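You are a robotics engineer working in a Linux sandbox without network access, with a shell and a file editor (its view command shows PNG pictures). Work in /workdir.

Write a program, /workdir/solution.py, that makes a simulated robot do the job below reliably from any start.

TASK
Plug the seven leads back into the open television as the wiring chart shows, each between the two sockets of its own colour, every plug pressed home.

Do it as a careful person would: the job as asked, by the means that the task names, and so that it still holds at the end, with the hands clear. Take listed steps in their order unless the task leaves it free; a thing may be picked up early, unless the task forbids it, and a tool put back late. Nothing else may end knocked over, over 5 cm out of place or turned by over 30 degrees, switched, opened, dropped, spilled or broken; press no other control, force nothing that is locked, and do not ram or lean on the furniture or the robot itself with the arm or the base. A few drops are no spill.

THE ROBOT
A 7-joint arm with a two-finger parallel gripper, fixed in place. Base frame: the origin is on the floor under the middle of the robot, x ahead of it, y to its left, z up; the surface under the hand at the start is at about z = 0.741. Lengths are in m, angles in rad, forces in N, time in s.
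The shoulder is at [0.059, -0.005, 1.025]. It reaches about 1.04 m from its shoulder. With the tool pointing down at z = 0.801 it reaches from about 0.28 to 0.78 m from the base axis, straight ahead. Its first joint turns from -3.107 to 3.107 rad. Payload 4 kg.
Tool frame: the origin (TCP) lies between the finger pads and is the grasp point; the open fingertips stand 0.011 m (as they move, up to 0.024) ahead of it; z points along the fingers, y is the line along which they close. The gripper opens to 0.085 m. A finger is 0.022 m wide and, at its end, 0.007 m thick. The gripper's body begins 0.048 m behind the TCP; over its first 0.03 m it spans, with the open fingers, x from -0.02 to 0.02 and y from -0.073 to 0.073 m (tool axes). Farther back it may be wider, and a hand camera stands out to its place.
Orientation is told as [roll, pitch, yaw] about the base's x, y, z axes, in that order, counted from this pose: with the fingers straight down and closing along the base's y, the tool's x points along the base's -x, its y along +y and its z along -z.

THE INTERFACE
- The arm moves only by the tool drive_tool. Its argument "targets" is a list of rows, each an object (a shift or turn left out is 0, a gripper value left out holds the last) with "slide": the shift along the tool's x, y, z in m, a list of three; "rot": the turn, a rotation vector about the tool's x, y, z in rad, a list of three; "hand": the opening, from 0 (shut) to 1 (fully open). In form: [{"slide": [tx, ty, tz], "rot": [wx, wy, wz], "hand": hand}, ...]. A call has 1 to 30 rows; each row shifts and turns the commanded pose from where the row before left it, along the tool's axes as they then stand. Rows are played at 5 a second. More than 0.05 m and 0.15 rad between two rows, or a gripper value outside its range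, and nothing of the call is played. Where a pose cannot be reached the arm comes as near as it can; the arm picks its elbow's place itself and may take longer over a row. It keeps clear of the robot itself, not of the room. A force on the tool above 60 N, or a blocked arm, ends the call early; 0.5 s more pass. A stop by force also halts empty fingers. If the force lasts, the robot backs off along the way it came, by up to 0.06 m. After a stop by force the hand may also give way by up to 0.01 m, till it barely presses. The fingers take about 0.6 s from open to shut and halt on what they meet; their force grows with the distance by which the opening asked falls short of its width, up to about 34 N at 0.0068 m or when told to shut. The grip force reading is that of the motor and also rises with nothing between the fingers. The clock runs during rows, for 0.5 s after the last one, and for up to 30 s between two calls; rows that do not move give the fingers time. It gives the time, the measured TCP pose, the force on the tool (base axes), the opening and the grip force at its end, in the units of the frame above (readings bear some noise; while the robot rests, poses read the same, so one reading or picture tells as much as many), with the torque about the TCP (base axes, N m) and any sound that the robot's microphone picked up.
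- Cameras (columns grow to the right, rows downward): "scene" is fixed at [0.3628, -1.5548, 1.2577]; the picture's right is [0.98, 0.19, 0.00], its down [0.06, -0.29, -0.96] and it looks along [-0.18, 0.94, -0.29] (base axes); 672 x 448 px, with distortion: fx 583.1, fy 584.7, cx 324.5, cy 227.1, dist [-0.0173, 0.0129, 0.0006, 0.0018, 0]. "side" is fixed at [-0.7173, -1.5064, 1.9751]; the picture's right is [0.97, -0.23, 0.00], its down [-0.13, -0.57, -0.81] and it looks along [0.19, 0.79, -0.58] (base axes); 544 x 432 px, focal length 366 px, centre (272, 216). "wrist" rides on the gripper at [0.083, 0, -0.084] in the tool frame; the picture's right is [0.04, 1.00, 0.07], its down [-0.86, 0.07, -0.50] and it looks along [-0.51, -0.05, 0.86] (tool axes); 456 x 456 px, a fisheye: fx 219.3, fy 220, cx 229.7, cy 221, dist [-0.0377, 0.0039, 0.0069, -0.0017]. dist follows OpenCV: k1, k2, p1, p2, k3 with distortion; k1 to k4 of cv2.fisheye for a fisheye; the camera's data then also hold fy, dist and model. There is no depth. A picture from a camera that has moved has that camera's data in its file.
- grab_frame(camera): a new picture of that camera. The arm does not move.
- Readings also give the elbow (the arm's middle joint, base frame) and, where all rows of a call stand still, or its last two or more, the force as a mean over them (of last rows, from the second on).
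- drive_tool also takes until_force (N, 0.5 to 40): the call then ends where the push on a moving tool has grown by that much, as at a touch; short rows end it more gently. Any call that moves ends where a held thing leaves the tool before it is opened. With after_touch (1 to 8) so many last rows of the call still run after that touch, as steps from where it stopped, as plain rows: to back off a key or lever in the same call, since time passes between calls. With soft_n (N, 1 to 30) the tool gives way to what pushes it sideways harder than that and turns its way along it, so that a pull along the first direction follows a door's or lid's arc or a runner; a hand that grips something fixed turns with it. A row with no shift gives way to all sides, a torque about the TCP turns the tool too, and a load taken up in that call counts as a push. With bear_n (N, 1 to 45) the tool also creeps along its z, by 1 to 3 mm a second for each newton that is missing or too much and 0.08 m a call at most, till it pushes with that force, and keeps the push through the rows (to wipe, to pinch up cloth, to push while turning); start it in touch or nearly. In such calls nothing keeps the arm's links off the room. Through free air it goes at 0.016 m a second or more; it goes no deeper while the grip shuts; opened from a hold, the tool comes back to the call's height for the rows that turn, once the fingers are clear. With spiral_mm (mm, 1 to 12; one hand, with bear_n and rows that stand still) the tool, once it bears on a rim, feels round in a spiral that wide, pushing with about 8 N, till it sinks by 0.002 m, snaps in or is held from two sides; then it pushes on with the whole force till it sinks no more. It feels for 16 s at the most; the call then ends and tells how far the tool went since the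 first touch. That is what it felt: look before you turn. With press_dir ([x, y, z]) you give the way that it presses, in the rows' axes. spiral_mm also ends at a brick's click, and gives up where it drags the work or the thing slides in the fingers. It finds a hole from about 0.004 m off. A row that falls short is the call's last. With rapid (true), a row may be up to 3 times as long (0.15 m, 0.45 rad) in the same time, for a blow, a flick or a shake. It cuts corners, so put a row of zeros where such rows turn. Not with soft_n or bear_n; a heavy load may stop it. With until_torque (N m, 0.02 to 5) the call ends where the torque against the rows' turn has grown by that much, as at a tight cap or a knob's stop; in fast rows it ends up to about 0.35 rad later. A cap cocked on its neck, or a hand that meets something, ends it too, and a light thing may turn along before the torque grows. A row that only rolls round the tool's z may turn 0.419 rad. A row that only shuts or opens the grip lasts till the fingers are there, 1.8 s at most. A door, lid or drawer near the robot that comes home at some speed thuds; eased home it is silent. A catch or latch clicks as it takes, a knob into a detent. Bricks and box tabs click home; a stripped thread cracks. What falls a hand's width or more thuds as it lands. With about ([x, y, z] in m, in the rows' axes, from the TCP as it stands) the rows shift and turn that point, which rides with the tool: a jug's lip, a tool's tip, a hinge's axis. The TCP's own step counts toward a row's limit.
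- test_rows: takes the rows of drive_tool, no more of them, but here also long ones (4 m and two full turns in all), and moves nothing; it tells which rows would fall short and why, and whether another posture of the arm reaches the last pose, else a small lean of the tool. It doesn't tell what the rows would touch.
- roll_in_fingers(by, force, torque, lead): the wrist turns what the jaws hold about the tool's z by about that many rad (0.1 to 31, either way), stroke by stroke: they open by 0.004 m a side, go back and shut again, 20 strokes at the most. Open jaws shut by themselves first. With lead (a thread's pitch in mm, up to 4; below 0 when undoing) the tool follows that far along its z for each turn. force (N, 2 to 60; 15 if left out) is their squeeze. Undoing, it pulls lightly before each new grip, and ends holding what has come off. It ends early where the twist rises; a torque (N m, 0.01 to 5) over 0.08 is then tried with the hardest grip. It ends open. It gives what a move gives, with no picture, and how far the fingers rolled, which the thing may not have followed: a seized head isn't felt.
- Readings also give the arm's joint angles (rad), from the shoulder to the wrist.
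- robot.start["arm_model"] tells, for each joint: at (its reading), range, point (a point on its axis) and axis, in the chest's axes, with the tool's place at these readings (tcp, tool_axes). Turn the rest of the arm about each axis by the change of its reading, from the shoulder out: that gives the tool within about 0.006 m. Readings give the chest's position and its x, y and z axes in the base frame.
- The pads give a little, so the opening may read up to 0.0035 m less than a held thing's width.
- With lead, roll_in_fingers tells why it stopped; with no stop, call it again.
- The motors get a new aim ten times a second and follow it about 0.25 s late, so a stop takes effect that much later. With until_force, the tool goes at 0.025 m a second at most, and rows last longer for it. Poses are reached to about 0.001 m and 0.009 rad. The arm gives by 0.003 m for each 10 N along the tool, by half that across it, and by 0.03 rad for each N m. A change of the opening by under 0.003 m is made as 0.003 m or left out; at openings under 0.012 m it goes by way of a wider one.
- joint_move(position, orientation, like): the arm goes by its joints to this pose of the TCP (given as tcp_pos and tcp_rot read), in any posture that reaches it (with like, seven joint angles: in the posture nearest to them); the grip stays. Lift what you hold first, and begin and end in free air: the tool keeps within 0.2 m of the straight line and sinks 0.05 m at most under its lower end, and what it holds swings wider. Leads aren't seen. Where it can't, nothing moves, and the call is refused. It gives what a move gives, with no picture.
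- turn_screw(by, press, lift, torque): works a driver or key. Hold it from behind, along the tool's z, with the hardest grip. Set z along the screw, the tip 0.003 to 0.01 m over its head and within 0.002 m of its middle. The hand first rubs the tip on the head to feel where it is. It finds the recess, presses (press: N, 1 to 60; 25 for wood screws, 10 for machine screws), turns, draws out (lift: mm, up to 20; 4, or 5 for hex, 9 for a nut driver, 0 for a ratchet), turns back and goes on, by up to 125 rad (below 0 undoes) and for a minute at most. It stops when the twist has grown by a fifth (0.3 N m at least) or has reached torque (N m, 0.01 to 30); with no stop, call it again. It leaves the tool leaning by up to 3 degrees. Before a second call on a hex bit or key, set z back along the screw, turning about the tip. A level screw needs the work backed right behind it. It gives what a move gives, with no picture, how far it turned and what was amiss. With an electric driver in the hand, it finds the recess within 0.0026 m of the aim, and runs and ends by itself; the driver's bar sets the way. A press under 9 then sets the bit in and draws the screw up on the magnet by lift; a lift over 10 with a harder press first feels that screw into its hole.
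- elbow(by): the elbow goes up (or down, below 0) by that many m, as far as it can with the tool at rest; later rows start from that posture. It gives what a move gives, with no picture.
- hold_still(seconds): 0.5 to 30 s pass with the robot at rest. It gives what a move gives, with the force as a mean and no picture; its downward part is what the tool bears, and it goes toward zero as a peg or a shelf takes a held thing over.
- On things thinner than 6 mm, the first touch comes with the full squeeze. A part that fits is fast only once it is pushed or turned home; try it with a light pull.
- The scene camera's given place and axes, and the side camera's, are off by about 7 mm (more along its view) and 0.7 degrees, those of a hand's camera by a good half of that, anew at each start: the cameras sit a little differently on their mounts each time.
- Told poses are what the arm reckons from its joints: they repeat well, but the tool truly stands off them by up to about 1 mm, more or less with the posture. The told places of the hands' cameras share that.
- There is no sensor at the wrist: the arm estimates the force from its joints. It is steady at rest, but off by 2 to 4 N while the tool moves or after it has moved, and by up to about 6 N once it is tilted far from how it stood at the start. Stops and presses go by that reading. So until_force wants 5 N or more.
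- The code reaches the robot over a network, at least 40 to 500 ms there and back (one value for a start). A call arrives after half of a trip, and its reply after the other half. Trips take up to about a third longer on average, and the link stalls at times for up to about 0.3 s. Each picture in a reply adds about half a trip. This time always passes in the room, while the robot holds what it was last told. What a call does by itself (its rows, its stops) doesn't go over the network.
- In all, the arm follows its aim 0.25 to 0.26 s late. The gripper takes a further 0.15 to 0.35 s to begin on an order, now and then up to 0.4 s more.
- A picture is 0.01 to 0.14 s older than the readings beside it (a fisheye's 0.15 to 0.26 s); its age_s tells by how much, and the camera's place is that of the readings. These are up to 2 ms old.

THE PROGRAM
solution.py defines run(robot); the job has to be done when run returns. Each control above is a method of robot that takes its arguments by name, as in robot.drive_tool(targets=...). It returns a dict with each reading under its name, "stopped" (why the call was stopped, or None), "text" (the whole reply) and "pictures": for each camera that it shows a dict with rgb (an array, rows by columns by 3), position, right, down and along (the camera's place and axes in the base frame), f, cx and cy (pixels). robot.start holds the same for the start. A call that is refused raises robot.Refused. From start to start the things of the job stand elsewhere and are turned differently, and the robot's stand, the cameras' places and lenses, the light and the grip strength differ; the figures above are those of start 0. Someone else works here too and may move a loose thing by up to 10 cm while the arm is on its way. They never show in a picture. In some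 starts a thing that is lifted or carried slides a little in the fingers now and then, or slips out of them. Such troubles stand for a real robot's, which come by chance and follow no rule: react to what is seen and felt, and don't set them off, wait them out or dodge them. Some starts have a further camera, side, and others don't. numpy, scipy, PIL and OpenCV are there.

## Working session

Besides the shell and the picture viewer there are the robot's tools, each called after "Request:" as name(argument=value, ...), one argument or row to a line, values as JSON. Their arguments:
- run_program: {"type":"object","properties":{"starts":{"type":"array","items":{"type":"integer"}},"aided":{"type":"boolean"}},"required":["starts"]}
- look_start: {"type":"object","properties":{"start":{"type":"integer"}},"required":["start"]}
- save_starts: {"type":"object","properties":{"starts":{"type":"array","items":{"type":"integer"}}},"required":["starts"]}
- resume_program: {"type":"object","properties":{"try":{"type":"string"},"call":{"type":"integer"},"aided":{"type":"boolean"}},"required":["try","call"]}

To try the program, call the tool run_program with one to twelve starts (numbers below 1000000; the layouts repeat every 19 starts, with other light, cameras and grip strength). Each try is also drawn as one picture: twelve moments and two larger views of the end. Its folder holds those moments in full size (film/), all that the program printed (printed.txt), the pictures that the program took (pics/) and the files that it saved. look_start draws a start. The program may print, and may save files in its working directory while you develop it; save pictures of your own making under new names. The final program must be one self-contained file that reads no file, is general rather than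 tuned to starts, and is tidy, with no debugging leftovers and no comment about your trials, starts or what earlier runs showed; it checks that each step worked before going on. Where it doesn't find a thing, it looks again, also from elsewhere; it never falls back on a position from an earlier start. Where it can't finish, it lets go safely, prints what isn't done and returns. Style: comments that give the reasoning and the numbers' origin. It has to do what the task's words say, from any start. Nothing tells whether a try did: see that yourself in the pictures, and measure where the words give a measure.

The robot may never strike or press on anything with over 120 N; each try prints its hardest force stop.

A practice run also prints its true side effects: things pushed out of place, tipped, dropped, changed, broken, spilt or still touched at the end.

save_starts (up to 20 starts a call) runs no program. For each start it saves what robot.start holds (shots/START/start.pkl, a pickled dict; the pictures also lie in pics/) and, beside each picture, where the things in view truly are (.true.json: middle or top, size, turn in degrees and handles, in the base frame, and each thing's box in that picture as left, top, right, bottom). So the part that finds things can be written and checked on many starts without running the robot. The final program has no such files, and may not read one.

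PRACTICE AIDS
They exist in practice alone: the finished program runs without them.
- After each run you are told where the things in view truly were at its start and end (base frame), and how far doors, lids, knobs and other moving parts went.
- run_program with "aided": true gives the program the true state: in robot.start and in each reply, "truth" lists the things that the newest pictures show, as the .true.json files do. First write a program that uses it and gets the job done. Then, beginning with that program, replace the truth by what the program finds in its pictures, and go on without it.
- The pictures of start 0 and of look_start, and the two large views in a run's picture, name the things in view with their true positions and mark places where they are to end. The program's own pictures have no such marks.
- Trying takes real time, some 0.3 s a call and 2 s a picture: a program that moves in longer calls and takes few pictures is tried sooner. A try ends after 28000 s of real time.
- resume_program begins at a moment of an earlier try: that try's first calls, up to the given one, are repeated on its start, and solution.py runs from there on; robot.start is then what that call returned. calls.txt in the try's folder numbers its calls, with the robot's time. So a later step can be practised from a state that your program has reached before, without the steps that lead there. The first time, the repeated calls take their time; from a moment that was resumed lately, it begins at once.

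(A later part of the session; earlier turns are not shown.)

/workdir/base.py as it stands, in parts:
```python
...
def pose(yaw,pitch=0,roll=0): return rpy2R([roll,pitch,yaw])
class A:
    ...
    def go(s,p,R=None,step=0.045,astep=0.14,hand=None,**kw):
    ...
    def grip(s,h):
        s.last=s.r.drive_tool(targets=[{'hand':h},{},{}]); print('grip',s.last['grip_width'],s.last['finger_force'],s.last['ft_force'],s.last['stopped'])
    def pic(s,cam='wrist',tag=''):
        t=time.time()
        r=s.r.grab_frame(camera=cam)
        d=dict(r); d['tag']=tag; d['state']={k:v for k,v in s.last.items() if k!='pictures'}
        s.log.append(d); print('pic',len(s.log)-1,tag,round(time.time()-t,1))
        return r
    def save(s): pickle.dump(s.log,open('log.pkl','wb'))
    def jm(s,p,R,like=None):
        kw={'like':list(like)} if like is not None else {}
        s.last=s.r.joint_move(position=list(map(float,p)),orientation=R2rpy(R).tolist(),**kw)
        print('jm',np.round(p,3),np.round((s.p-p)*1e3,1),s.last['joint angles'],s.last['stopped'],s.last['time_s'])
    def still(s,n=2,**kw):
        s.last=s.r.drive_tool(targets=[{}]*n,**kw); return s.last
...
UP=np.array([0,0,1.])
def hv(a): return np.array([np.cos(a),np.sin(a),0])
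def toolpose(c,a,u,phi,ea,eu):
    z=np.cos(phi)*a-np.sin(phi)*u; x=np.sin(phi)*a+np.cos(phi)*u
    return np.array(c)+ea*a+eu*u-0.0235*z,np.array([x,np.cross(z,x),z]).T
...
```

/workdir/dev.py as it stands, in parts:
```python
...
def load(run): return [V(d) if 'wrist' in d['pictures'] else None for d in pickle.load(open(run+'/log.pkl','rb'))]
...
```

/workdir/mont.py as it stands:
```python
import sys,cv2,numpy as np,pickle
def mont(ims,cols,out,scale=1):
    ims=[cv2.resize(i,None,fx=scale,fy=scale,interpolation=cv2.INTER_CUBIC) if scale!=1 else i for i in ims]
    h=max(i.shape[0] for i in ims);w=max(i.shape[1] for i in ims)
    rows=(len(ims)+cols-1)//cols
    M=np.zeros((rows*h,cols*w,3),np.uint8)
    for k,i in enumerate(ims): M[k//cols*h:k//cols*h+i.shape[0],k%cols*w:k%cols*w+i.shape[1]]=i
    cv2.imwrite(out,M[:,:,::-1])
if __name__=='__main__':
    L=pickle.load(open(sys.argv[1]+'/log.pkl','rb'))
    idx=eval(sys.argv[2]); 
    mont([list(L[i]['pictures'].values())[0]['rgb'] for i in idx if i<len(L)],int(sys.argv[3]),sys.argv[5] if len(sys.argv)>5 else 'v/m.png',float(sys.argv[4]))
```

```bash
cd /workdir; grep -v '^\.$' runs/004_start0/printed.txt | grep -v '^pic' | sed "s/{'centre': \[[^]]*\], 'corners'[^}]*}, //; s/'foot_top_z'[^}]*//g; s/{'time_s': [0-9.]*}//" | cut -c1-200; python3 mont.py runs/004_start0 "[0,1,3,4,6,8,10,12,14,15,16,17]" 4 1; python3 - <<'EOF'
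import pickle
from mont import mont
L=pickle.load(open('runs/004_start0/log.pkl','rb'))
mont([d['pictures']['scene']['rgb'][120:350,340:640] for d in L if 'scene' in d['pictures']][:9],3,'v/m2.png',2)
EOF
```

```text
jm [ 0.62 -0.4   0.85] [-0.4  0.   0. ] [-0.538, 1.124, 0.328, 0.614, -0.298, 1.436, 0.494] None 9.2
grip 0.0175 0.0 [-1.4, 1.0, -1.4] None
go [ 0.62  -0.4    0.772] err [0.  0.4 0.4] [ 0.001 -0.002 -0.002] None F [-0.9, 0.6, 1.0] q [-0.518, 1.197, 0.351, 0.71, -0.342, 1.278, 0.527] t 12.3 0.6 []
 [0.6196, -0.3995, 0.7725] [-0.002, -0.001, 2.911] [-0.6, -0.8, -0.1] [-0.01, -0.02, 0.09] 0.0175 0.0 None {'time_s': 13.5, 'mean force': [-0.6, -0.79, -0.08]}
 [0.6196, -0.3997, 0.772] [-0.002, -0.001, 2.911] [-1.5, -0.7, 0.8] [0.11, -0.07, 0.11] 0.0175 0.3 None {'time_s': 14.8, 'mean force': [-1.35, -0.67, 0.7]}
 [0.6195, -0.3996, 0.7703] [-0.002, -0.001, 2.911] [-1.4, -0.1, 0.8] [0.05, -0.15, 0.03] 0.0175 0.0 None {'time_s': 16.1, 'mean force': [-1.2, -0.03, 1.2]}
 [0.6194, -0.3994, 0.7695] [-0.002, -0.001, 2.911] [-1.6, 0.0, 1.9] [-0.01, -0.23, -0.02] 0.0175 0.1 None {'time_s': 17.5, 'mean force': [-1.48, 0.09, 1.66]}
 [0.6194, -0.3995, 0.7689] [-0.002, -0.001, 2.911] [-1.4, 0.3, 0.6] [-0.08, -0.2, 0.03] 0.0175 0.0 None {'time_s': 18.9, 'mean force': [-1.43, 0.28, 0.62]}
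 [0.6193, -0.3997, 0.7676] [-0.002, -0.001, 2.911] [-1.3, 1.2, 0.5] [-0.21, -0.21, 0.0] 0.0175 0.0 None {'time_s': 20.2, 'mean force': [-1.35, 1.02, 0.45]}
 [0.62, -0.3997, 0.7662] [-0.002, -0.001, 2.911] [0.0, -0.2, 0.2] [0.03, 0.1, 0.13] 0.0175 0.1 None {'time_s': 21.5, 'mean force': [-0.58, 0.19, 0.27]}
 [0.6199, -0.3998, 0.7658] [-0.002, 0.0, 2.911] [-0.6, 0.3, 1.2] [-0.05, -0.04, 0.12] 0.0175 0.0 None {'time_s': 22.9, 'mean force': [-0.66, 0.36, 1.07]}
 [0.6199, -0.3998, 0.7658] [-0.002, 0.0, 2.911] [-0.7, 0.6, 2.4] [-0.06, -0.04, 0.12] 0.0175 0.1 None {'time_s': 24.2, 'mean force': [-0.77, 0.55, 2.16]}
 [0.6199, -0.3999, 0.7657] [-0.002, 0.0, 2.911] [-1.2, 0.9, 3.7] [-0.06, -0.01, 0.11] 0.0175 0.1 None {'time_s': 25.6, 'mean force': [-1.23, 0.92, 3.64]}
 [0.6199, -0.3999, 0.7657] [-0.002, 0.0, 2.911] [-1.9, 1.4, 5.1] [-0.05, -0.01, 0.11] 0.0175 0.0 None {'time_s': 26.9, 'mean force': [-1.86, 1.43, 5.03]}
go [ 0.62 -0.4   0.8 ] err [-0.9  0.1 -4.8] [-0.    -0.003  0.   ] None F [-0.7, 1.3, -2.2] q [-0.522, 1.169, 0.349, 0.698, -0.332, 1.316, 0.522] t 27.9 0.5 []
go [ 0.5335 -0.4483  0.8055] err [1.3 1.1 0.5] [ 0.     0.007 -0.006] None F [0.2, 0.6, -4.5] q [-1.583, 1.189, -0.96, 1.784, -0.684, -0.164, 1.817] t 31.2 1.4 []
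go [ 0.5335 -0.4483  0.7685] err [-0.7 -0.8 -0.4] [0.001 0.001 0.007] None F [0.5, 1.0, -5.1] q [-1.592, 1.29, -0.969, 1.768, -0.613, -0.206, 1.817] t 34.5 0.5 []
 [0.533, -0.4481, 0.7668] [-0.009, 0.871, 2.904] [1.5, 0.1, -4.2] [-0.21, -0.19, 0.11] 0.0334 0.0 None {'time_s': 37.7, 'mean force': [1.5, 0.1, -4.19]}
 [0.5329, -0.4482, 0.7657] [-0.009, 0.871, 2.904] [1.0, 0.0, -3.7] [-0.18, -0.16, 0.2] 0.0334 0.1 None {'time_s': 39.0, 'mean force': [0.99, -0.01, -3.64]}
 [0.5329, -0.4482, 0.7647] [-0.009, 0.872, 2.904] [-0.2, 1.2, -3.7] [-0.31, -0.2, 0.08] 0.0334 0.4 None {'time_s': 40.4, 'mean force': [-0.08, 1.24, -3.82]}
 [0.5329, -0.4482, 0.7646] [-0.007, 0.872, 2.906] [-0.1, 1.6, -1.5] [-0.35, -0.21, 0.07] 0.0334 0.0 None {'time_s': 41.7, 'mean force': [-0.35, 1.62, -2.04]}
 [0.5329, -0.4481, 0.7646] [-0.004, 0.874, 2.908] [-0.4, 1.9, 0.4] [-0.39, -0.19, 0.07] 0.0334 0.6 None {'time_s': 43.1, 'mean force': [-0.53, 1.93, 0.25]}
 [0.5328, -0.4481, 0.7645] [-0.002, 0.874, 2.909] [-0.9, 2.2, 1.9] [-0.42, -0.21, 0.06] 0.0334 0.2 None {'time_s': 44.4, 'mean force': [-0.9, 2.27, 1.78]}
 [0.5328, -0.4481, 0.7645] [0.0, 0.876, 2.911] [-1.2, 2.5, 3.6] [-0.45, -0.21, 0.04] 0.0334 0.2 None {'time_s': 45.8, 'mean force': [-1.24, 2.53, 3.46]}
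go [ 0.5335 -0.4483  0.7685] err [-0.6  0.2 -3.9] [ 0.003 -0.005 -0.005] None F [0.4, 0.9, -1.8] q [-1.585, 1.29, -0.958, 1.766, -0.606, -0.204, 1.817] t 46.7 0.5 []
grip 0.0236 0.2 [1.0, 0.3, -1.7] None
go [ 0.5335 -0.4483  0.7655] err [-0.2  0.1 -0.4] [ 0.001 -0.005 -0.003] None F [0.6, 0.7, -2.3] q [-1.583, 1.288, -0.958, 1.765, -0.606, -0.204, 1.815] t 49.4 0.7 []
grip 0.0179 33.8 [-0.1, 0.3, -1.9] None
 [0.5332, -0.4481, 0.7654] [-0.01, 0.871, 2.906] [-0.1, 0.3, -1.9] [-0.14, -0.04, 0.07] 0.0179 33.8 None {'time_s': 51.1, 'mean force': [0.04, 0.39, -2.05]}
go [ 0.5335 -0.4483  0.8655] err [0.1 0.8 0.5] [-0.004  0.002 -0.   ] None F [-0.2, -0.6, -3.5] q [-1.545, 0.984, -0.873, 1.782, -0.724, -0.024, 1.686] t 53.5 2.3 []
[{'centre': [0.332, -0.4, 0.749], 'yaw': -103.0, 'tilt': 68, }, {'centre': [0.554, -0.453, 0.848], 'yaw': -103.0, 'tilt': 90, }]
go [ 0.4335 -0.4183  1.0655] err [ 0.3 -0.3  0.3] [-0.     0.001 -0.004] None F [1.4, -0.4, -3.1] q [-1.731, 0.387, -0.717, 1.801, -0.775, 0.586, 1.468] t 58.5 3.7 []
[{'centre': [0.393, -0.41, 0.96], 'corners': [[0.439, -0.42, 1.048], [0.439, -0.42, 1.048], [0.377, -0.407, 0.853], [0.377, -0.407, 0.857]], 'top_z': 1.048}]
go [ 0.408  -0.3815  1.0666] err [ 4.9 -7.  -0.4] [0.001 0.276 0.018] None F [-1.9, -0.3, 0.2] q [-0.665, 0.845, 0.133, 0.585, 0.173, 2.051, 0.688] t 64.3 4.5 []
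[{'centre': [0.353, -0.382, 0.994], 'corners': [[0.397, -0.387, 1.056], [0.397, -0.387, 1.056], [0.336, -0.381, 0.898], [0.336, -0.381, 0.894]], 'top_z': 1.073}]
go [ 0.408  -0.3815  0.9366] err [0.4 0.4 0.4] [-0.002 -0.003  0.002] None F [-1.9, -0.4, 0.7] q [-0.59, 1.073, 0.171, 0.667, 0.246, 1.995, 0.63] t 68.3 2.4 []
[{'centre': [0.329, -0.374, 0.755], 'yaw': -95.0, 'tilt': 1, }]
go [ 0.408  -0.2315  0.8466] err [-0.8 -0.4 -0.1] [-0.002 -0.002  0.   ] None F [-0.6, -2.1, 0.1] q [-0.384, 0.962, 0.115, 1.227, 0.138, 1.618, 0.321] t 72.8 2.9 []
go [ 0.408  -0.2315  0.8206] err [ 0.1 -0.3  0.1] [0.002 0.005 0.   ] None F [-1.1, -1.0, -0.1] q [-0.387, 1.0, 0.112, 1.236, 0.131, 1.566, 0.312] t 73.9 1.3 []
go [ 0.408  -0.2315  0.8206] err [ 0.  -0.3  0.3] [-0.006 -0.004 -0.005] None F [-2.5, -1.4, 0.3] q [-0.38, 1.004, 0.113, 1.232, 0.138, 1.573, 0.314] t 74.8 1.2 []
[{'centre': [0.319, -0.369, 0.753], 'yaw': -16.0, 'tilt': 69, }, {'centre': [0.39, -0.23, 0.799], 'yaw': -96.0, 'tilt': 0, }]
[ 0.1 -0.5  3.2] [0.4081, -0.232, 0.8198] [0.002, -0.702, 3.028] [-1.4, -1.3, 0.4] [0.37, -0.3, 0.0] 0.0179 33.3 None {'time_s': 78.1, 'mean force': [-1.41, -1.27, 0.35]}
[ 0.1 -0.3  2.2] [0.4081, -0.2318, 0.8188] [0.002, -0.702, 3.028] [-1.4, -1.0, 0.2] [0.29, -0.26, -0.05] 0.0179 33.4 None {'time_s': 79.5, 'mean force': [-1.45, -1.04, 0.13]}
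[-0.1  0.8  1.4] [0.4079, -0.2307, 0.818] [0.002, -0.702, 3.028] [-1.6, -0.6, 0.2] [0.37, -0.39, -0.03] 0.0179 34.0 None {'time_s': 80.8, 'mean force': [-1.48, -0.66, 0.09]}
[0.2 0.5 0.5] [0.4082, -0.231, 0.8171] [0.002, -0.702, 3.028] [-1.2, -1.1, 1.7] [0.32, -0.3, -0.02] 0.0179 33.7 None {'time_s': 82.1, 'mean force': [-1.34, -0.99, 1.52]}
[0.  0.5 0. ] [0.408, -0.231, 0.8166] [0.0, -0.7, 3.028] [1.5, -0.3, 1.8] [0.25, -0.31, 0.06] 0.0179 33.7 None {'time_s': 83.5, 'mean force': [1.29, -0.49, 1.82]}
[-0.1  0.4 -0.5] [0.4079, -0.2311, 0.8161] [0.0, -0.7, 3.028] [1.2, -0.4, 3.6] [0.27, -0.34, 0.09] 0.0179 34.0 None {'time_s': 84.8, 'mean force': [1.19, -0.37, 3.74]}
[-0.1  0.3 -0.6] [0.4079, -0.2312, 0.816] [0.0, -0.702, 3.028] [1.0, -0.1, 4.5] [0.28, -0.32, 0.09] 0.0179 33.7 None {'time_s': 86.2, 'mean force': [1.02, -0.05, 4.41]}
[ 0.2  0.1 -1.1] [0.4082, -0.2314, 0.8155] [0.0, -0.702, 3.028] [1.6, -0.1, 6.2] [0.33, -0.28, 0.1] 0.0179 34.1 None {'time_s': 87.5, 'mean force': [1.62, -0.1, 6.18]}
[ 0.2  0.  -1.5] [0.4082, -0.2315, 0.8151] [0.0, -0.703, 3.027] [1.4, 0.4, 8.6] [0.33, -0.23, 0.1] 0.0179 33.6 None {'time_s': 88.9, 'mean force': [1.37, 0.34, 8.54]}
[ 0.2  0.  -1.5] [0.4082, -0.2315, 0.8151] [0.0, -0.703, 3.028] [1.2, 0.6, 9.3] [0.34, -0.23, 0.09] 0.0179 34.0 None {'time_s': 90.2, 'mean force': [1.23, 0.58, 9.2]}
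[ 0.4 -0.1 -1.7] [0.4084, -0.2316, 0.8149] [0.0, -0.705, 3.026] [1.0, 0.6, 10.8] [0.35, -0.2, 0.09] 0.0179 34.5 None {'time_s': 91.5, 'mean force': [1.09, 0.62, 10.71]}
[ 0.2  0.  -2.6] [0.4082, -0.2315, 0.814] [0.0, -0.705, 3.026] [1.7, -0.2, 11.5] [0.42, -0.02, -0.05] 0.0179 34.2 None {'time_s': 92.9, 'mean force': [1.64, -0.23, 11.51]}
[ 0.2  0.  -2.6] [0.4082, -0.2315, 0.814] [0.003, -0.705, 3.025] [1.9, -1.3, 12.9] [0.38, -0.01, -0.03] 0.0179 33.7 None {'time_s': 94.2, 'mean force': [1.89, -1.29, 12.91]}
[ 0.2  0.  -3.6] [0.4082, -0.2315, 0.813] [0.003, -0.707, 3.025] [1.0, -1.2, 13.4] [0.38, 0.01, 0.0] 0.0179 34.1 None {'time_s': 95.6, 'mean force': [0.9, -0.98, 13.42]}
[ 0.2  0.  -3.6] [0.4082, -0.2315, 0.813] [0.005, -0.707, 3.025] [0.9, -1.0, 14.3] [0.4, 0.02, 0.0] 0.0179 33.9 None {'time_s': 97.0, 'mean force': [0.88, -1.1, 14.35]}
[ 0.2  0.  -3.6] [0.4082, -0.2315, 0.813] [0.005, -0.707, 3.025] [0.7, -1.0, 16.6] [0.4, 0.05, -0.02] 0.0179 33.3 None {'time_s': 98.3, 'mean force': [0.73, -0.95, 16.4]}
[ 0.3  0.  -3.7] [0.4083, -0.2315, 0.8129] [0.005, -0.709, 3.025] [0.7, -0.8, 18.5] [0.42, 0.11, -0.01] 0.0179 33.7 None {'time_s': 99.6, 'mean force': [0.63, -0.81, 18.54]}
[ 0.2  0.  -7.7] [0.4082, -0.2315, 0.8089] [0.004, -0.705, 3.025] [1.1, 0.0, 9.7] [0.18, 0.14, -0.01] 0.0179 34.2 None {'time_s': 101.0, 'mean force': [0.48, 0.16, 12.84], 'heard': 'snap'}
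[ 0.2  0.  -7.8] [0.4082, -0.2315, 0.8088] [0.004, -0.707, 3.025] [1.4, 0.1, 12.7] [0.23, 0.22, -0.01] 0.0179 33.9 None {'time_s': 102.3, 'mean force': [1.25, 0.07, 12.66]}
[ 0.3 -0.1 -7.9] [0.4083, -0.2316, 0.8087] [0.002, -0.708, 3.027] [1.2, 0.3, 15.0] [0.26, 0.28, 0.0] 0.0179 34.1 None {'time_s': 103.7, 'mean force': [1.11, 0.26, 14.98]}
[ 0.3 -0.1 -7.9] [0.4083, -0.2316, 0.8087] [0.0, -0.708, 3.027] [0.6, 0.4, 16.7] [0.3, 0.18, 0.01] 0.0179 34.0 None {'time_s': 105.0, 'mean force': [0.76, 0.43, 17.49]}
[ 0.3 -0.1 -7.9] [0.4083, -0.2316, 0.8087] [0.0, -0.708, 3.028] [0.6, 0.6, 20.0] [0.34, 0.28, -0.01] 0.0179 34.4 None {'time_s': 106.4, 'mean force': [0.49, 0.62, 19.68]}
[{'centre': [0.307, -0.384, 0.751], 'yaw': 5.0, 'tilt': 69, }, {'centre': [0.39, -0.23, 0.787], 'yaw': -96.0, 'tilt': 0, }]
grip 0.0338 0.1 [0.1, -0.3, -2.0] None
 [0.4083, -0.2317, 0.8086] [0.0, -0.71, 3.026] [0.1, -0.3, -2.0] [0.14, 0.01, -0.05] 0.0338 0.1 None {'time_s': 108.9, 'mean force': [0.19, -0.21, -1.97]}
go [ 0.4466 -0.2363  0.8546] err [-2.1  0.3 -8.9] [0.    0.014 0.   ] None F [-1.6, -0.1, -0.3] q [-0.375, 1.031, 0.112, 1.059, 0.12, 1.705, 0.321] t 110.4 0.6 []
[{'centre': [0.307, -0.384, 0.751], 'yaw': 5.0, 'tilt': 69, }, {'centre': [0.39, -0.23, 0.787], 'yaw': -96.0, 'tilt': 0, }]
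go [ 0.4446 -0.2359  0.9452] err [-0.2 -0.1  0.4] [ 0.001 -0.002 -0.001] None F [-1.0, -0.2, 1.2] q [-0.375, 0.93, 0.119, 0.944, 0.14, 1.93, 0.363] t 113.4 0.7 []
go [ 0.3896 -0.2793  0.9215] err [-0.3  0.9 -0.8] [-0.003  0.001 -0.   ] None F [-0.4, -0.3, -1.1] q [-0.588, 0.525, 0.051, 1.595, 0.101, 1.182, 0.586] t 115.0 0.6 []
[{'centre': [0.307, -0.384, 0.751], 'yaw': 5.0, 'tilt': 69, }, {'centre': [0.39, -0.23, 0.787], 'yaw': -96.0, 'tilt': 0, }]
```

View /workdir/v/m.png

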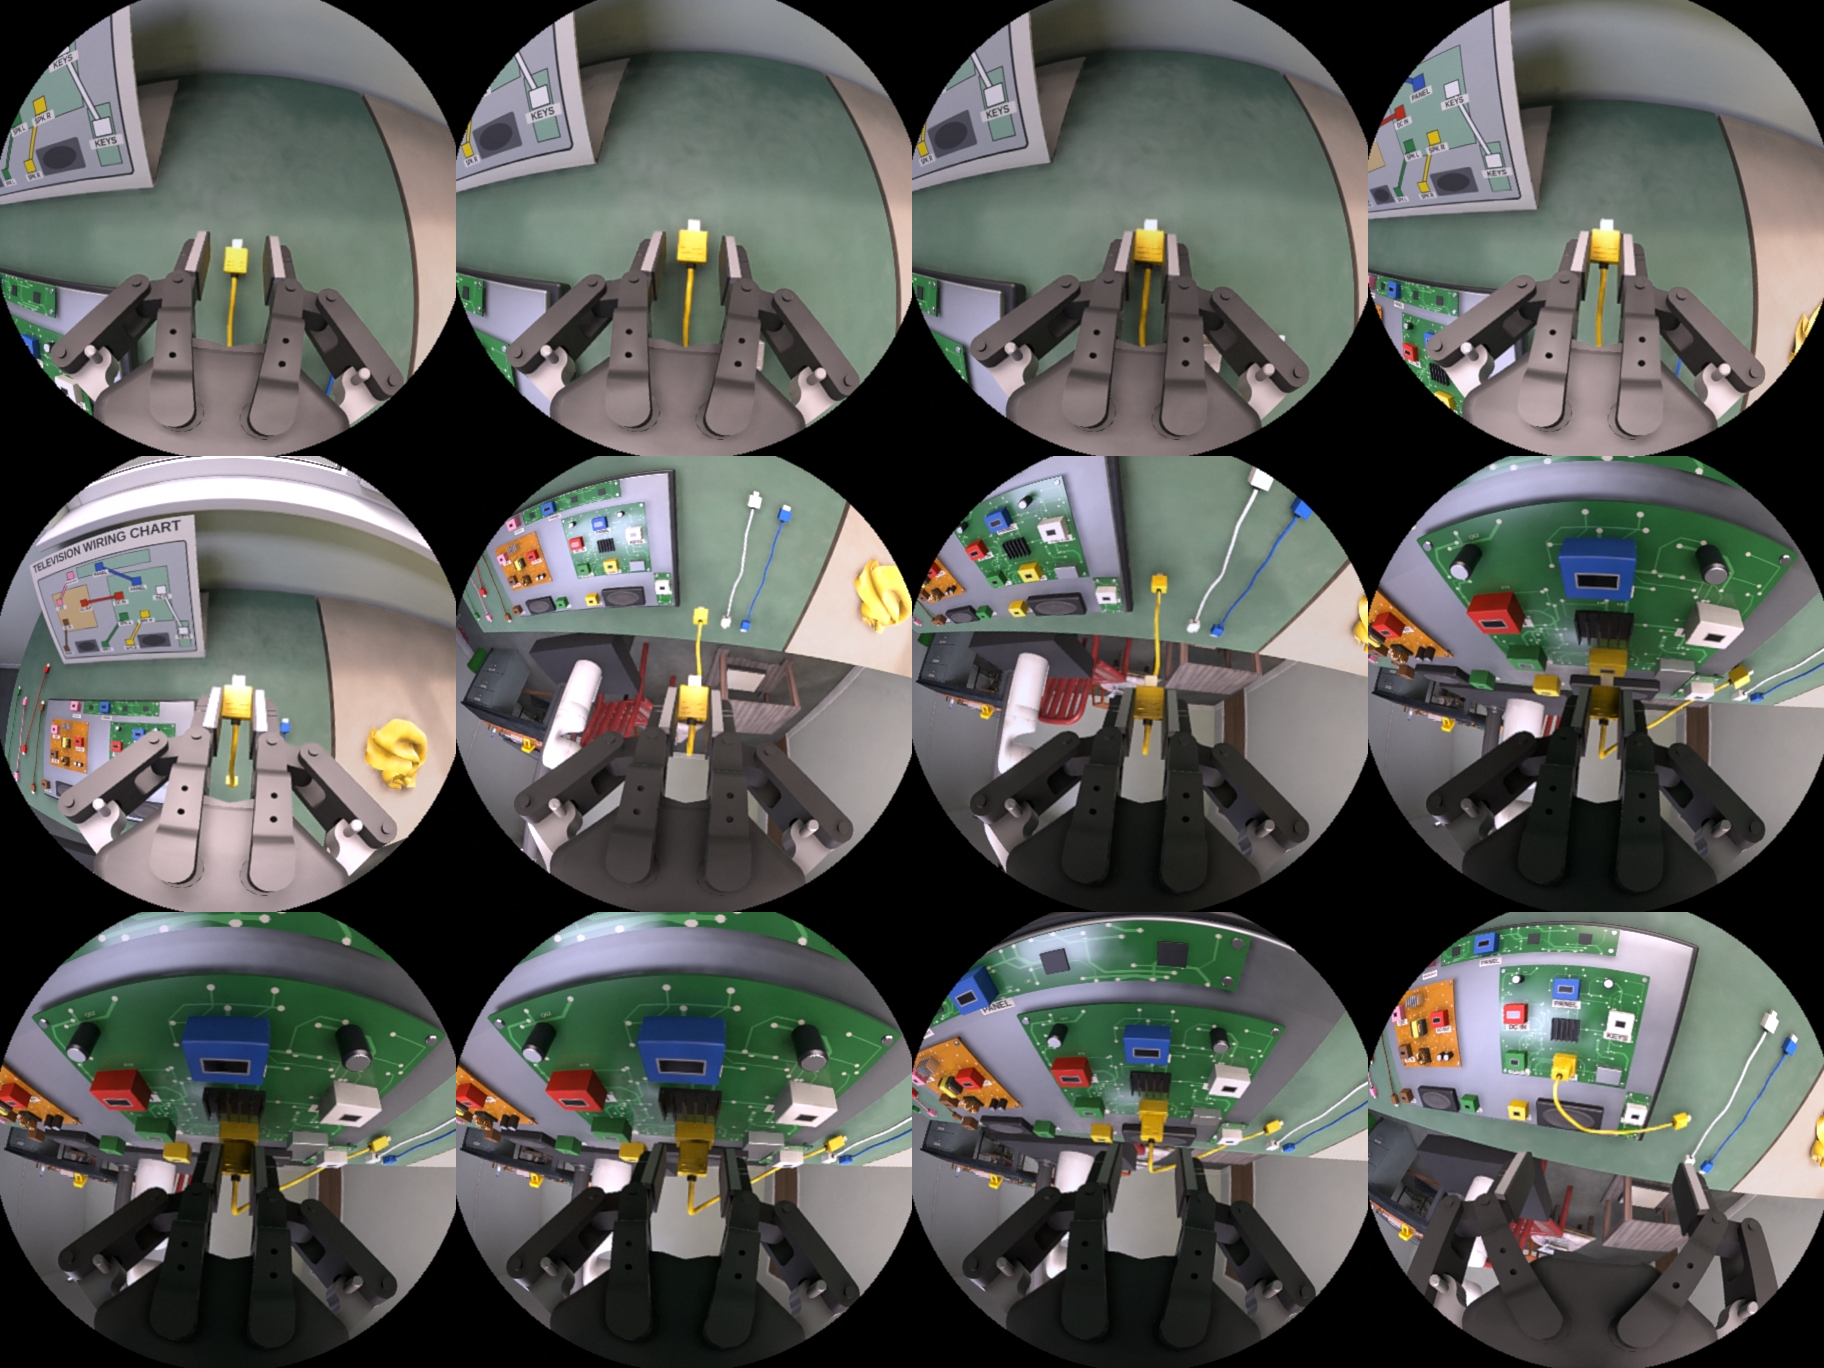

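View /workdir/v/m2.png

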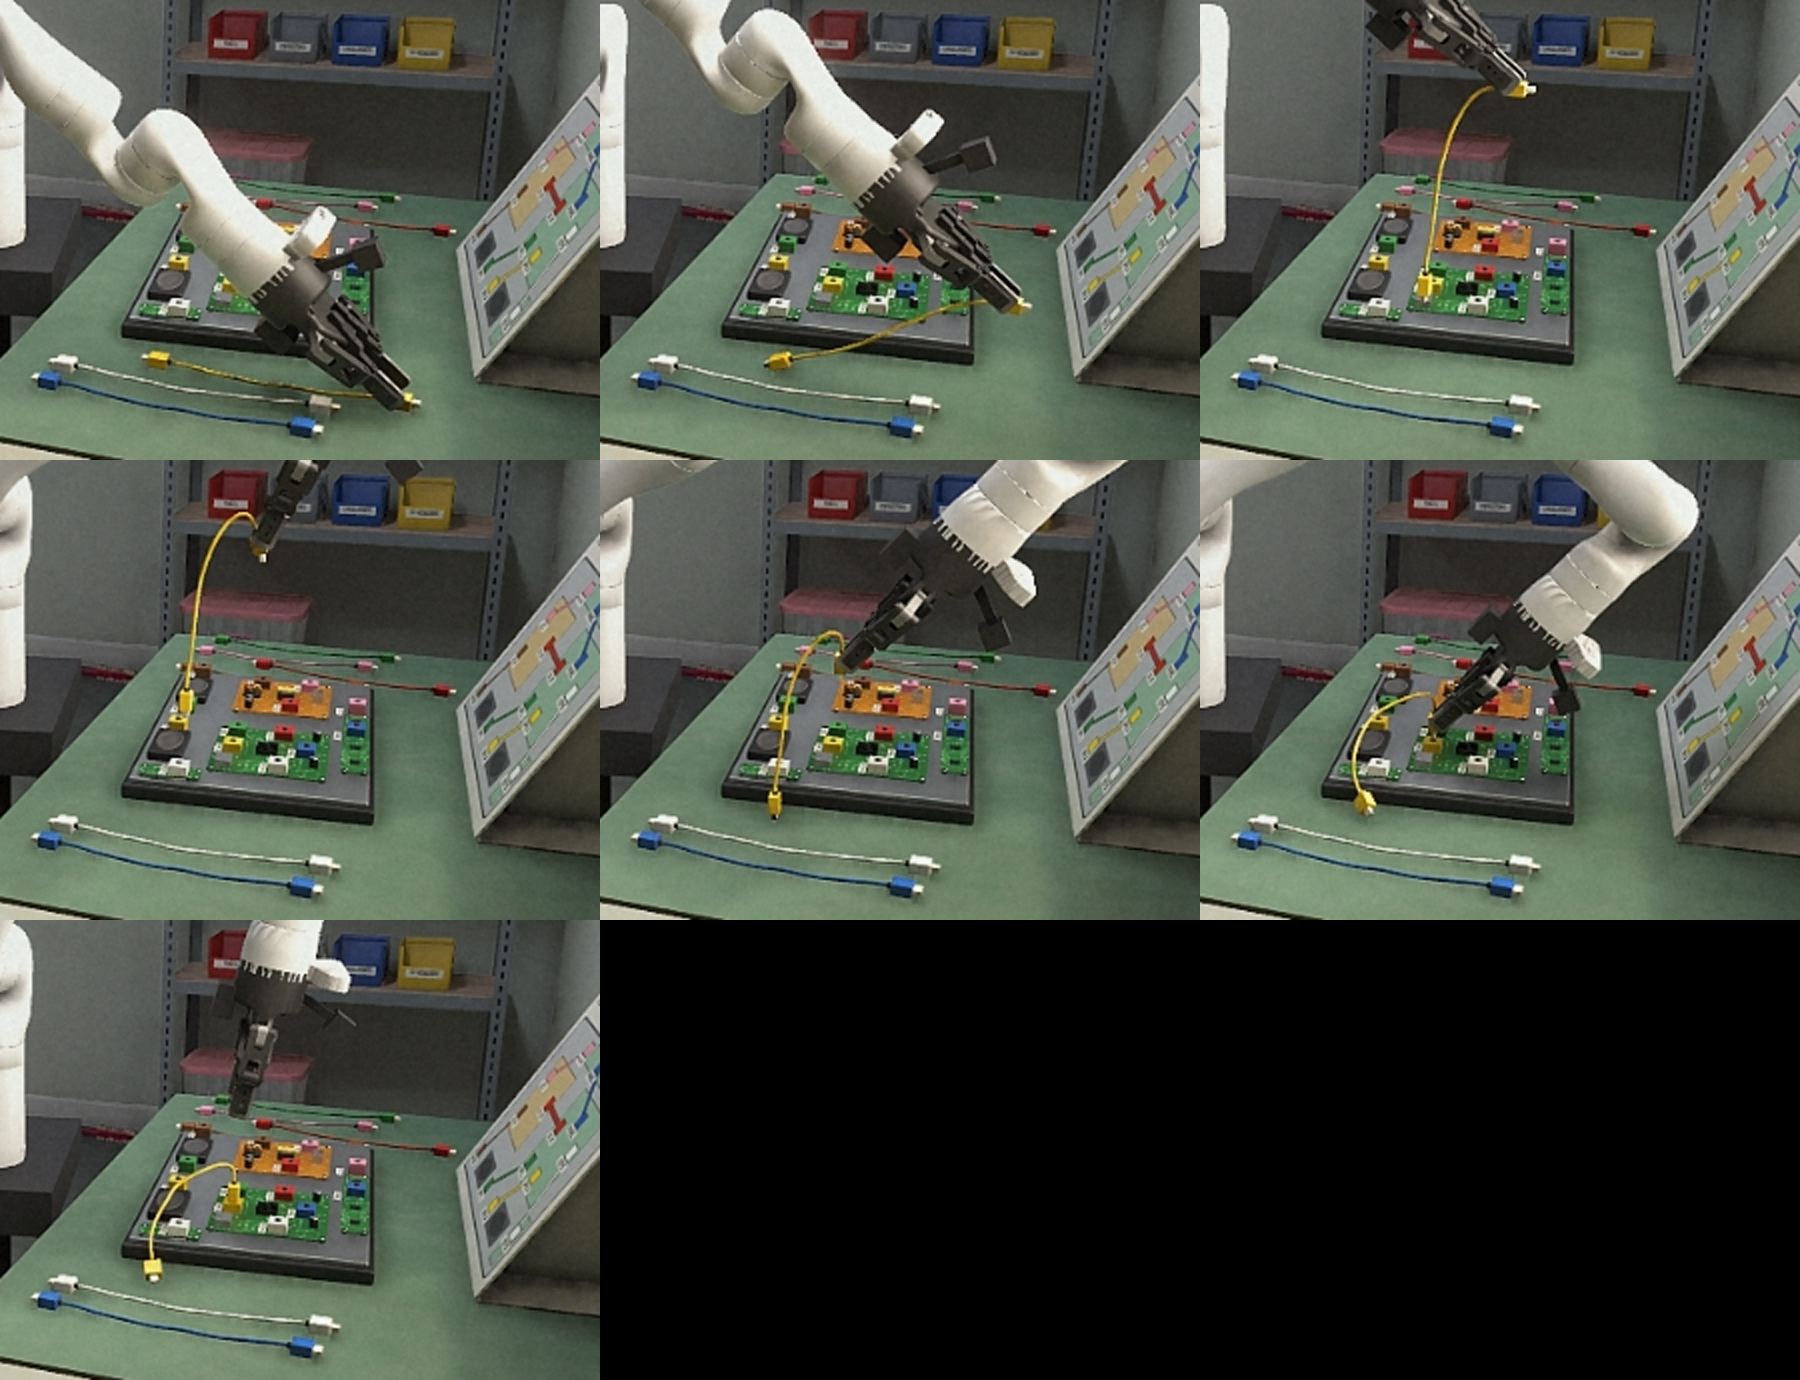

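```bash
cd /workdir; cat >> base.py <<'EOF'
TVY=-0.122; TVC=np.array([0.4277,-0.128,0.7815])
def tv(x,y,z=0): return TVC+hv(TVY)*x/1e3+hv(TVY+np.pi/2)*y/1e3+UP*z/1e3
def tr(r,name):
    for t in r.get('truth',[]):
        if name in t['name']: print('   ',t['name'],t['centre'],t.get('yaw'),t.get('tilt'),t.get('foot_top_z'),t.get('top_z'),end=';')
    print()
def pick(a,c,ang,phi):
    ax=hv(np.radians(ang)); c=np.array(c)-0.004*ax
    ea=0.01-0.003-0.011*np.sin(phi); eu=-0.006+0.0012+0.011*np.cos(phi)
    p,R=toolpose(c,ax,UP,phi,ea,eu)
    a.go(p+0.06*UP,R,hand=0.35); a.go(p+0.004*UP,R); a.go(p,R); a.grip(0); a.pic()
    a.go(p+0.27*UP-0.12*ax,R,step=0.025)
    return ea,eu
def push(a,p,n=26):
    for i in range(n//2):
        a.last=a.r.drive_tool(targets=[{'slide':(a.R.T@UP*-0.002).tolist()},{},{}]); print('  ',np.round((a.p-p)*1e3,1),a.last['mean force'],a.last.get('heard'))
        if a.last['ft_force'][2]>35 or a.last.get('heard'): break
def view(a,target,dist,yaw,pitch,roll=0):
    R=pose(yaw,pitch,roll)
    cam=np.array([0.083,0,-0.084]); d=np.array([-0.2,0,0.98])
    p=np.array(target)-R@(cam+d*dist)
    a.go(p,R); a.still(1); return a.pic()
EOF
cat base.py > solution.py; cat >> solution.py <<'EOF'
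def first(a,name,s,land,u,phi,ea,eu,off=[0,0,0]):
    p,R=toolpose(s+0.018*UP,-UP,u,phi,ea,eu)
    hang=land+0.06*u+(p-s); 
    a.go([hang[0],hang[1],1.0],R,step=0.025,astep=0.12); a.still(8); tr(a.pic(),name)
    a.go(hang+0.155*UP,R,step=0.015); a.still(); tr(a.pic(),name);  a.pic('scene')
    a.go(p+0.03*UP,R,step=0.015); tr(a.pic(),name)
    a.go(p+0.003*UP+off,R,step=0.015); a.pic('scene')
    push(a,p)
    a.grip(0.35); a.go(a.p-0.08*R[:,2],R); a.go(a.p+0.08*UP,R); tr(a.pic('scene'),name)
def run(robot):
    a=A(robot); phi=np.radians(35)
    a.jm([0.55,-0.40,0.9],pose(np.pi-0.23),[-0.6,0.8,0,1.3,0,1,0.4])
    t=time.time(); r=robot.test_rows(targets=[{'slide':[0,0,0.1]},{'rot':[0,0.9,0]},{'rot':[0,0,3.0]},{'slide':[0.5,0,0]}]); print(time.time()-t,{k:v for k,v in r.items() if k!='truth'})
    t=time.time(); r=robot.test_rows(targets=[{'slide':[0,0,0.1]},{'rot':[0,0.9,0]}]); print(time.time()-t,{k:v for k,v in r.items() if k!='truth'})
    ea,eu=pick(a,[0.554,-0.453,0.747],-13,phi)
    first(a,'yellow',tv(-25,-105),tv(-65,-15,-16),hv(TVY),phi,ea,eu,hv(TVY)*0.0015)
    for y in (3.1,1.57,0): tr(view(a,tv(-65,-15),0.22,y,-0.3),'yellow')
    a.pic('scene')
    a.jm([0.55,0.1,0.95],pose(np.pi-0.23),[0.2,0.8,0,1.3,0,1,-0.4])
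    ea,eu=pick(a,[0.594,0.218,0.747],-12,phi)
    a.go([0.5,0.15,1.02],pose(np.pi,0),step=0.025)
    a.go([0.5,0.1,1.02],pose(np.pi/2,0),step=0.025)
    first(a,'pink',tv(112,85),tv(105,185,-16),-hv(TVY),phi,ea,eu)
    for y in (0,1.57,3.1): tr(view(a,tv(105,185),0.22,y,-0.3),'pink')
    a.pic('scene')
    ea,eu=pick(a,[0.687,0.113,0.747],-22,phi)
    first(a,'red',tv(30,62),tv(-25,10,-16),hv(TVY),phi,ea,eu,hv(TVY+np.pi/2)*0.002)
    for y in (3.1,1.57,0): tr(view(a,tv(-25,10),0.22,y,-0.3),'red')
    a.pic('scene')
    a.save()
    print(' '*2500+'.')
EOF
```

```text
(no output)
```

Request:
run_program(
  starts=[0],
  aided=true,
)

```text
start 0: the program ran to its end; ended at 199 s after 131 calls; force stops 0; side effects: none; picture: runs/005_start0/film.png
truly, at the start (base frame, m): brown lead middle [0.448, 0.144, 0.744]; brown plug middle [0.325, 0.174, 0.747], turned -104.0 degrees; brown plug middle [0.57, 0.115, 0.747], turned -104.0 degrees; pink lead middle [0.473, 0.243, 0.744]; pink plug middle [0.352, 0.271, 0.747], turned -102.0 degrees; pink plug middle [0.594, 0.218, 0.747], turned -102.0 degrees; red lead middle [0.562, 0.161, 0.744]; red plug middle [0.439, 0.211, 0.747], turned -112.0 degrees; red plug middle [0.687, 0.113, 0.747], turned -112.0 degrees; blue lead middle [0.329, -0.496, 0.744]; blue plug middle [0.202, -0.464, 0.747], turned -104.0 degrees; blue plug middle [0.456, -0.526, 0.747], turned -104.0 degrees; green lead middle [0.505, 0.305, 0.744]; green plug middle [0.376, 0.341, 0.747], turned -105.0 degrees; green plug middle [0.635, 0.272, 0.747], turned -105.0 degrees; yellow lead middle [0.431, -0.425, 0.744]
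truly, at the end (base frame, m): brown lead middle [0.448, 0.144, 0.744]; brown plug middle [0.325, 0.174, 0.747], turned -104.0 degrees; brown plug middle [0.57, 0.115, 0.747], turned -104.0 degrees; pink lead middle [0.601, -0.008, 0.784]; pink plug middle [0.615, 0.097, 0.752], turned -170.0 degrees; pink plug middle [0.549, -0.057, 0.788], turned 84.0 degrees; red lead middle [0.437, -0.027, 0.778]; red plug middle [0.376, -0.105, 0.776], turned 178.0 degrees; red plug middle [0.5, -0.064, 0.781], turned -52.0 degrees; blue lead middle [0.329, -0.496, 0.744]; blue plug middle [0.202, -0.464, 0.747], turned -104.0 degrees; blue plug middle [0.456, -0.526, 0.747], turned -104.0 degrees; green lead middle [0.505, 0.305, 0.744]; green plug middle [0.376, 0.341, 0.747], turned -105.0 degrees; green plug middle [0.635, 0.272, 0.747], turned -105.0 degrees; yellow lead middle [0.354, -0.237, 0.782]
                                                                                                                                                                                                                                                                                                                                                                                                                                                                                                                                                                                                                                                                                                                                                                                                                                                                                                                                                                                                                                                                                                                                                                                                                                                                                                                                                                                                                                                                                                                                                 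                                                                                                                                                                                                                                                                                                                                                                                                                                                                                                                                                                                                                                                                                                                                                                                                                                                                                                                                                                                                                                                 .
```

```bash
cd /workdir; grep -v '^pic' runs/005_start0/printed.txt | sed 's/None F.*q / /; s/  */ /g' | cut -c1-700 | grep -v '^go.*err \[[- ]*0\.[0-9]* *-*0\.[0-9]* *-*0\.'; python3 - <<'EOF'
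import pickle
from mont import mont
L=pickle.load(open('runs/005_start0/log.pkl','rb'))
mont([d['pictures']['scene']['rgb'][140:330,370:600] for d in L if 'scene' in d['pictures']][:12],4,'v/m2.png',2)
W=[d['pictures']['wrist']['rgb'] for d in L if 'wrist' in d['pictures']]
mont([W[i] for i in (4,5,11,12,14,17,18,19)],4,'v/m.png')
EOF
```

```text
jm [ 0.55 -0.4 0.9 ] [ 0.1 0.1 -0.3] [-0.572, 0.897, 0.283, 0.941, -0.225, 1.326, 0.576] None 9.4
0.47413206100463867 {'stopped': None, 'text': 'every row is in reach', 'every row is in reach': '', 'pictures': {}}
0.15543293952941895 {'stopped': None, 'text': 'every row is in reach', 'every row is in reach': '', 'pictures': {}}
go [ 0.532 -0.4479 0.7647] err [ 1. 0.4 -0.6] [ 0.004 -0.003 -0. ] [-1.665, 1.415, -1.061, 1.792, -0.468, -0.262, 1.824] t 15.4 0.7 []
grip 0.0179 33.7 [0.2, -0.1, -3.4] None
go [ 0.4151 -0.4209 1.0347] err [0.7 0.7 1. ] [-0.001 -0.004 0.001] [-2.0, 0.574, -1.049, 1.92, -0.737, 0.375, 1.587] t 21.4 3.8 []
 yellow lead [0.382, -0.143, 0.934] None None None 1.012;
 yellow lead [0.375, -0.143, 0.898] None None None 0.97;
 yellow lead [0.331, -0.209, 0.825] None None None 0.864; yellow plug [0.351, -0.143, 0.777] -67.0 82 [0.764, 0.789] None;
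 [1.9 0. 1.4] [0.0, 0.51, 0.64] None
 [ 1.7 -0.1 -0.6] [-0.51, -0.9, 1.28] None
 [ 1.8 -0.1 -0.6] [-1.09, -0.72, 5.2] None
 [ 1.8 -0.2 -0.6] [-1.54, -0.23, 9.65] None
 [ 1.9 -0.2 -0.7] [-1.75, 0.34, 13.51] None
 [ 2. -0.3 -0.7] [-2.16, 0.63, 17.57] None
 [ 2.1 -0.3 -0.8] [-2.68, 0.95, 21.68] None
 [ 2.2 -0.4 -0.8] [-3.24, 1.2, 25.77] None
 [ 2.6 -0.4 -1. ] [-3.85, 1.74, 29.76] None
 [ 2.9 -0.4 -1.2] [-4.14, 2.08, 33.68] None
 [ 3.7 -0.3 -2. ] [-3.32, 1.03, 34.94] None
grip 0.03 0.0 [-1.6, 0.0, 1.0] None
go [ 0.4569 -0.2373 0.8816] err [ -2. 0.7 -15.8] [-0.001 0.016 -0.005] [-0.534, 0.974, -0.239, 1.087, 0.319, 1.689, 0.162] t 53.9 2.2 []
go [ 0.4549 -0.2366 0.9458] err [ 0.2 -1. 0.6] [0.003 0.007 0.005] [-0.525, 0.897, -0.23, 0.976, 0.305, 1.878, 0.201] t 55.0 1.6 []
 yellow lead [0.354, -0.237, 0.782] None None None 0.785; yellow plug [0.328, -0.126, 0.775] -99.0 79 [0.764, 0.787] None;
go [ 0.363 -0.135 0.9187] err [-1. 1.1 0.4] [ 0. -0.003 -0. ] [-0.6, 0.45, -0.365, 1.81, 0.23, 1.22, 0.091] t 57.0 1.0 []
 yellow lead [0.354, -0.237, 0.782] None None None 0.785; yellow plug [0.328, -0.126, 0.775] -99.0 79 [0.764, 0.787] None;
 yellow lead [0.354, -0.237, 0.782] None None None 0.785;
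 yellow lead [0.354, -0.237, 0.782] None None None 0.785;
jm [0.55 0.1 0.95] [ 0.1 0. -0.6] [0.037, 0.55, -0.262, 1.454, 0.15, 1.155, -0.555] None 73.3
go [0.5719 0.2227 0.8247] err [-0.2 0.2 1.1] [-0.001 -0.003 -0.003] [1.531, 1.204, 1.15, 2.108, 0.553, -0.225, -1.852] t 76.1 1.5 []
go [0.5719 0.2227 0.7687] err [-0. 0.6 -1.2] [-0. 0.005 0. ] [1.534, 1.389, 1.121, 2.084, 0.454, -0.297, -1.922] t 77.2 0.6 []
go [0.5719 0.2227 0.7647] err [-0.3 -1.1 0.3] [ 0.002 -0.007 0.002] [1.522, 1.382, 1.112, 2.086, 0.457, -0.305, -1.916] t 78.2 0.5 []
grip 0.0179 33.8 [0.3, 0.6, -3.8] None
 pink lead [0.533, 0.048, 0.932] None None None 1.011; pink plug [0.55, 0.049, 0.813] 85.0 2 [0.798, 0.827] None; pink plug [0.494, 0.05, 0.977] 83.0 5 [0.962, 0.991] None;
 pink lead [0.542, 0.048, 0.896] None None None 0.968; pink plug [0.556, 0.047, 0.779] 84.0 8 [0.765, 0.794] None; pink plug [0.494, 0.05, 0.934] 83.0 5 [0.919, 0.948] None;
 pink lead [0.6, -0.034, 0.818] None None None 0.861; pink plug [0.568, 0.036, 0.776] 55.0 90 [0.765, 0.787] None; pink plug [0.549, -0.058, 0.825] 83.0 4 [0.81, 0.839] None;
 [-0.3 0.2 1.9] [-0.46, 0.43, -2.7] None
 [0.1 0. 0.1] [-1.09, 1.37, -1.95] None
 [-0.2 0.1 -0.5] [-1.84, 1.29, 1.55] None
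 [-0.1 0.7 -1.5] [-1.49, 1.44, 3.94] None
 [-0.2 0.7 -1.7] [-1.6, 2.62, 6.98] None
 [-0.3 1. -3.5] [-0.93, 2.67, 7.55] None
 [-0.4 1. -4.1] [-2.09, 2.71, 10.54] None
 [-0.4 0.9 -7.2] [-2.09, 1.8, 8.49] snap
grip 0.03 0.0 [-1.1, -0.4, -1.1] None
go [ 0.4857 -0.0486 0.8764] err [ 0.1 -0.7 -4.2] [-0.002 0.009 -0.003] [-0.555, 0.407, -0.553, 2.421, -0.738, -0.328, -2.377] t 122.4 0.8 []
 pink lead [0.601, -0.008, 0.784] None None None 0.824; pink plug [0.615, 0.097, 0.752] -170.0 90 [0.741, 0.762] None; pink plug [0.549, -0.057, 0.788] 83.0 1 [0.774, 0.802] None;
 pink lead [0.601, -0.008, 0.784] None None None 0.824; pink plug [0.615, 0.097, 0.752] -170.0 90 [0.741, 0.762] None; pink plug [0.549, -0.057, 0.788] 83.0 1 [0.774, 0.802] None;
 pink lead [0.601, -0.008, 0.784] None None None 0.824; pink plug [0.615, 0.097, 0.752] -170.0 90 [0.741, 0.762] None; pink plug [0.549, -0.057, 0.788] 83.0 1 [0.774, 0.802] None;
 pink lead [0.601, -0.008, 0.784] None None None 0.824; pink plug [0.615, 0.097, 0.752] -170.0 90 [0.741, 0.762] None; pink plug [0.549, -0.057, 0.788] 83.0 1 [0.774, 0.802] None;
grip 0.0179 34.1 [-0.4, 0.5, -4.2] None
go [ 0.4812 -0.1245 1. ] err [-1.5 0.1 0.6] [ 0.004 -0. 0.001] [0.049, 0.874, 0.738, 0.972, -0.286, 2.019, 0.464] t 152.3 5.5 []
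 red lead [0.423, -0.113, 0.926] None None None 1.013; red plug [0.406, -0.112, 0.797] -116.0 3 [0.783, 0.812] None; red plug [0.462, -0.122, 0.978] -97.0 2 [0.964, 0.992] None;
 red lead [0.408, -0.106, 0.899] None None None 0.97; red plug [0.402, -0.106, 0.779] -117.0 24 [0.763, 0.794] None; red plug [0.464, -0.123, 0.934] -97.0 3 [0.92, 0.949] None;
 red lead [0.39, -0.059, 0.827] None None None 0.863; red plug [0.393, -0.101, 0.771] -127.0 90 [0.765, 0.777] None; red plug [0.465, -0.07, 0.825] -97.0 3 [0.811, 0.84] None;
 [0.2 1.3 1.3] [-1.19, -1.03, -0.11] None
 [ 0.4 1.4 -0.1] [-1.37, -1.04, 2.03] None
 [ 0.4 1.4 -0.2] [-1.94, -0.93, 4.98] None
 [ 0.5 1.4 -0.2] [-2.28, -0.82, 9.13] None
 [ 0.6 1.4 -0.2] [-2.63, -0.7, 13.14] None
 [ 0.7 1.3 -0.3] [-2.99, -0.57, 17.21] None
 [ 0.8 1.3 -0.3] [-3.49, -0.46, 21.21] None
 [ 1. 1.3 -0.4] [-4.25, -0.1, 25.0] None
 [ 1.4 1.3 -0.6] [-4.72, 0.32, 28.32] None
 [ 2.8 1.2 -2. ] [-1.61, 0.27, 30.76] None
 [ 3.9 0.8 -3.2] [-0.79, -0.84, 32.12] None
 [ 4.2 0.9 -3.7] [-0.28, -1.49, 33.67] None
 [ 5.5 0.9 -5.5] [1.22, -0.74, 34.98] None
grip 0.03 0.1 [-1.2, -0.2, 0.3] None
go [ 0.5321 -0.0773 0.8779] err [ -3.7 0.7 -16.7] [-0.001 0.009 -0.001] [0.096, 1.086, 0.656, 0.965, -0.408, 1.826, 0.333] t 184.1 2.1 []
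 red lead [0.437, -0.027, 0.778] None None None 0.784; red plug [0.377, -0.104, 0.775] 178.0 93 [0.765, 0.785] None; red plug [0.5, -0.064, 0.781] -52.0 86 [0.77, 0.792] None;
 red lead [0.437, -0.027, 0.778] None None None 0.784; red plug [0.376, -0.105, 0.776] 178.0 93 [0.765, 0.786] None; red plug [0.5, -0.064, 0.781] -52.0 86 [0.77, 0.792] None;
 red lead [0.437, -0.027, 0.778] None None None 0.784; red plug [0.376, -0.105, 0.776] 178.0 93 [0.765, 0.786] None; red plug [0.5, -0.064, 0.781] -52.0 86 [0.77, 0.792] None;
 red lead [0.437, -0.027, 0.778] None None None 0.784; red plug [0.376, -0.105, 0.776] 178.0 93 [0.765, 0.786] None; red plug [0.5, -0.064, 0.781] -52.0 86 [0.77, 0.792] None;
 .
```

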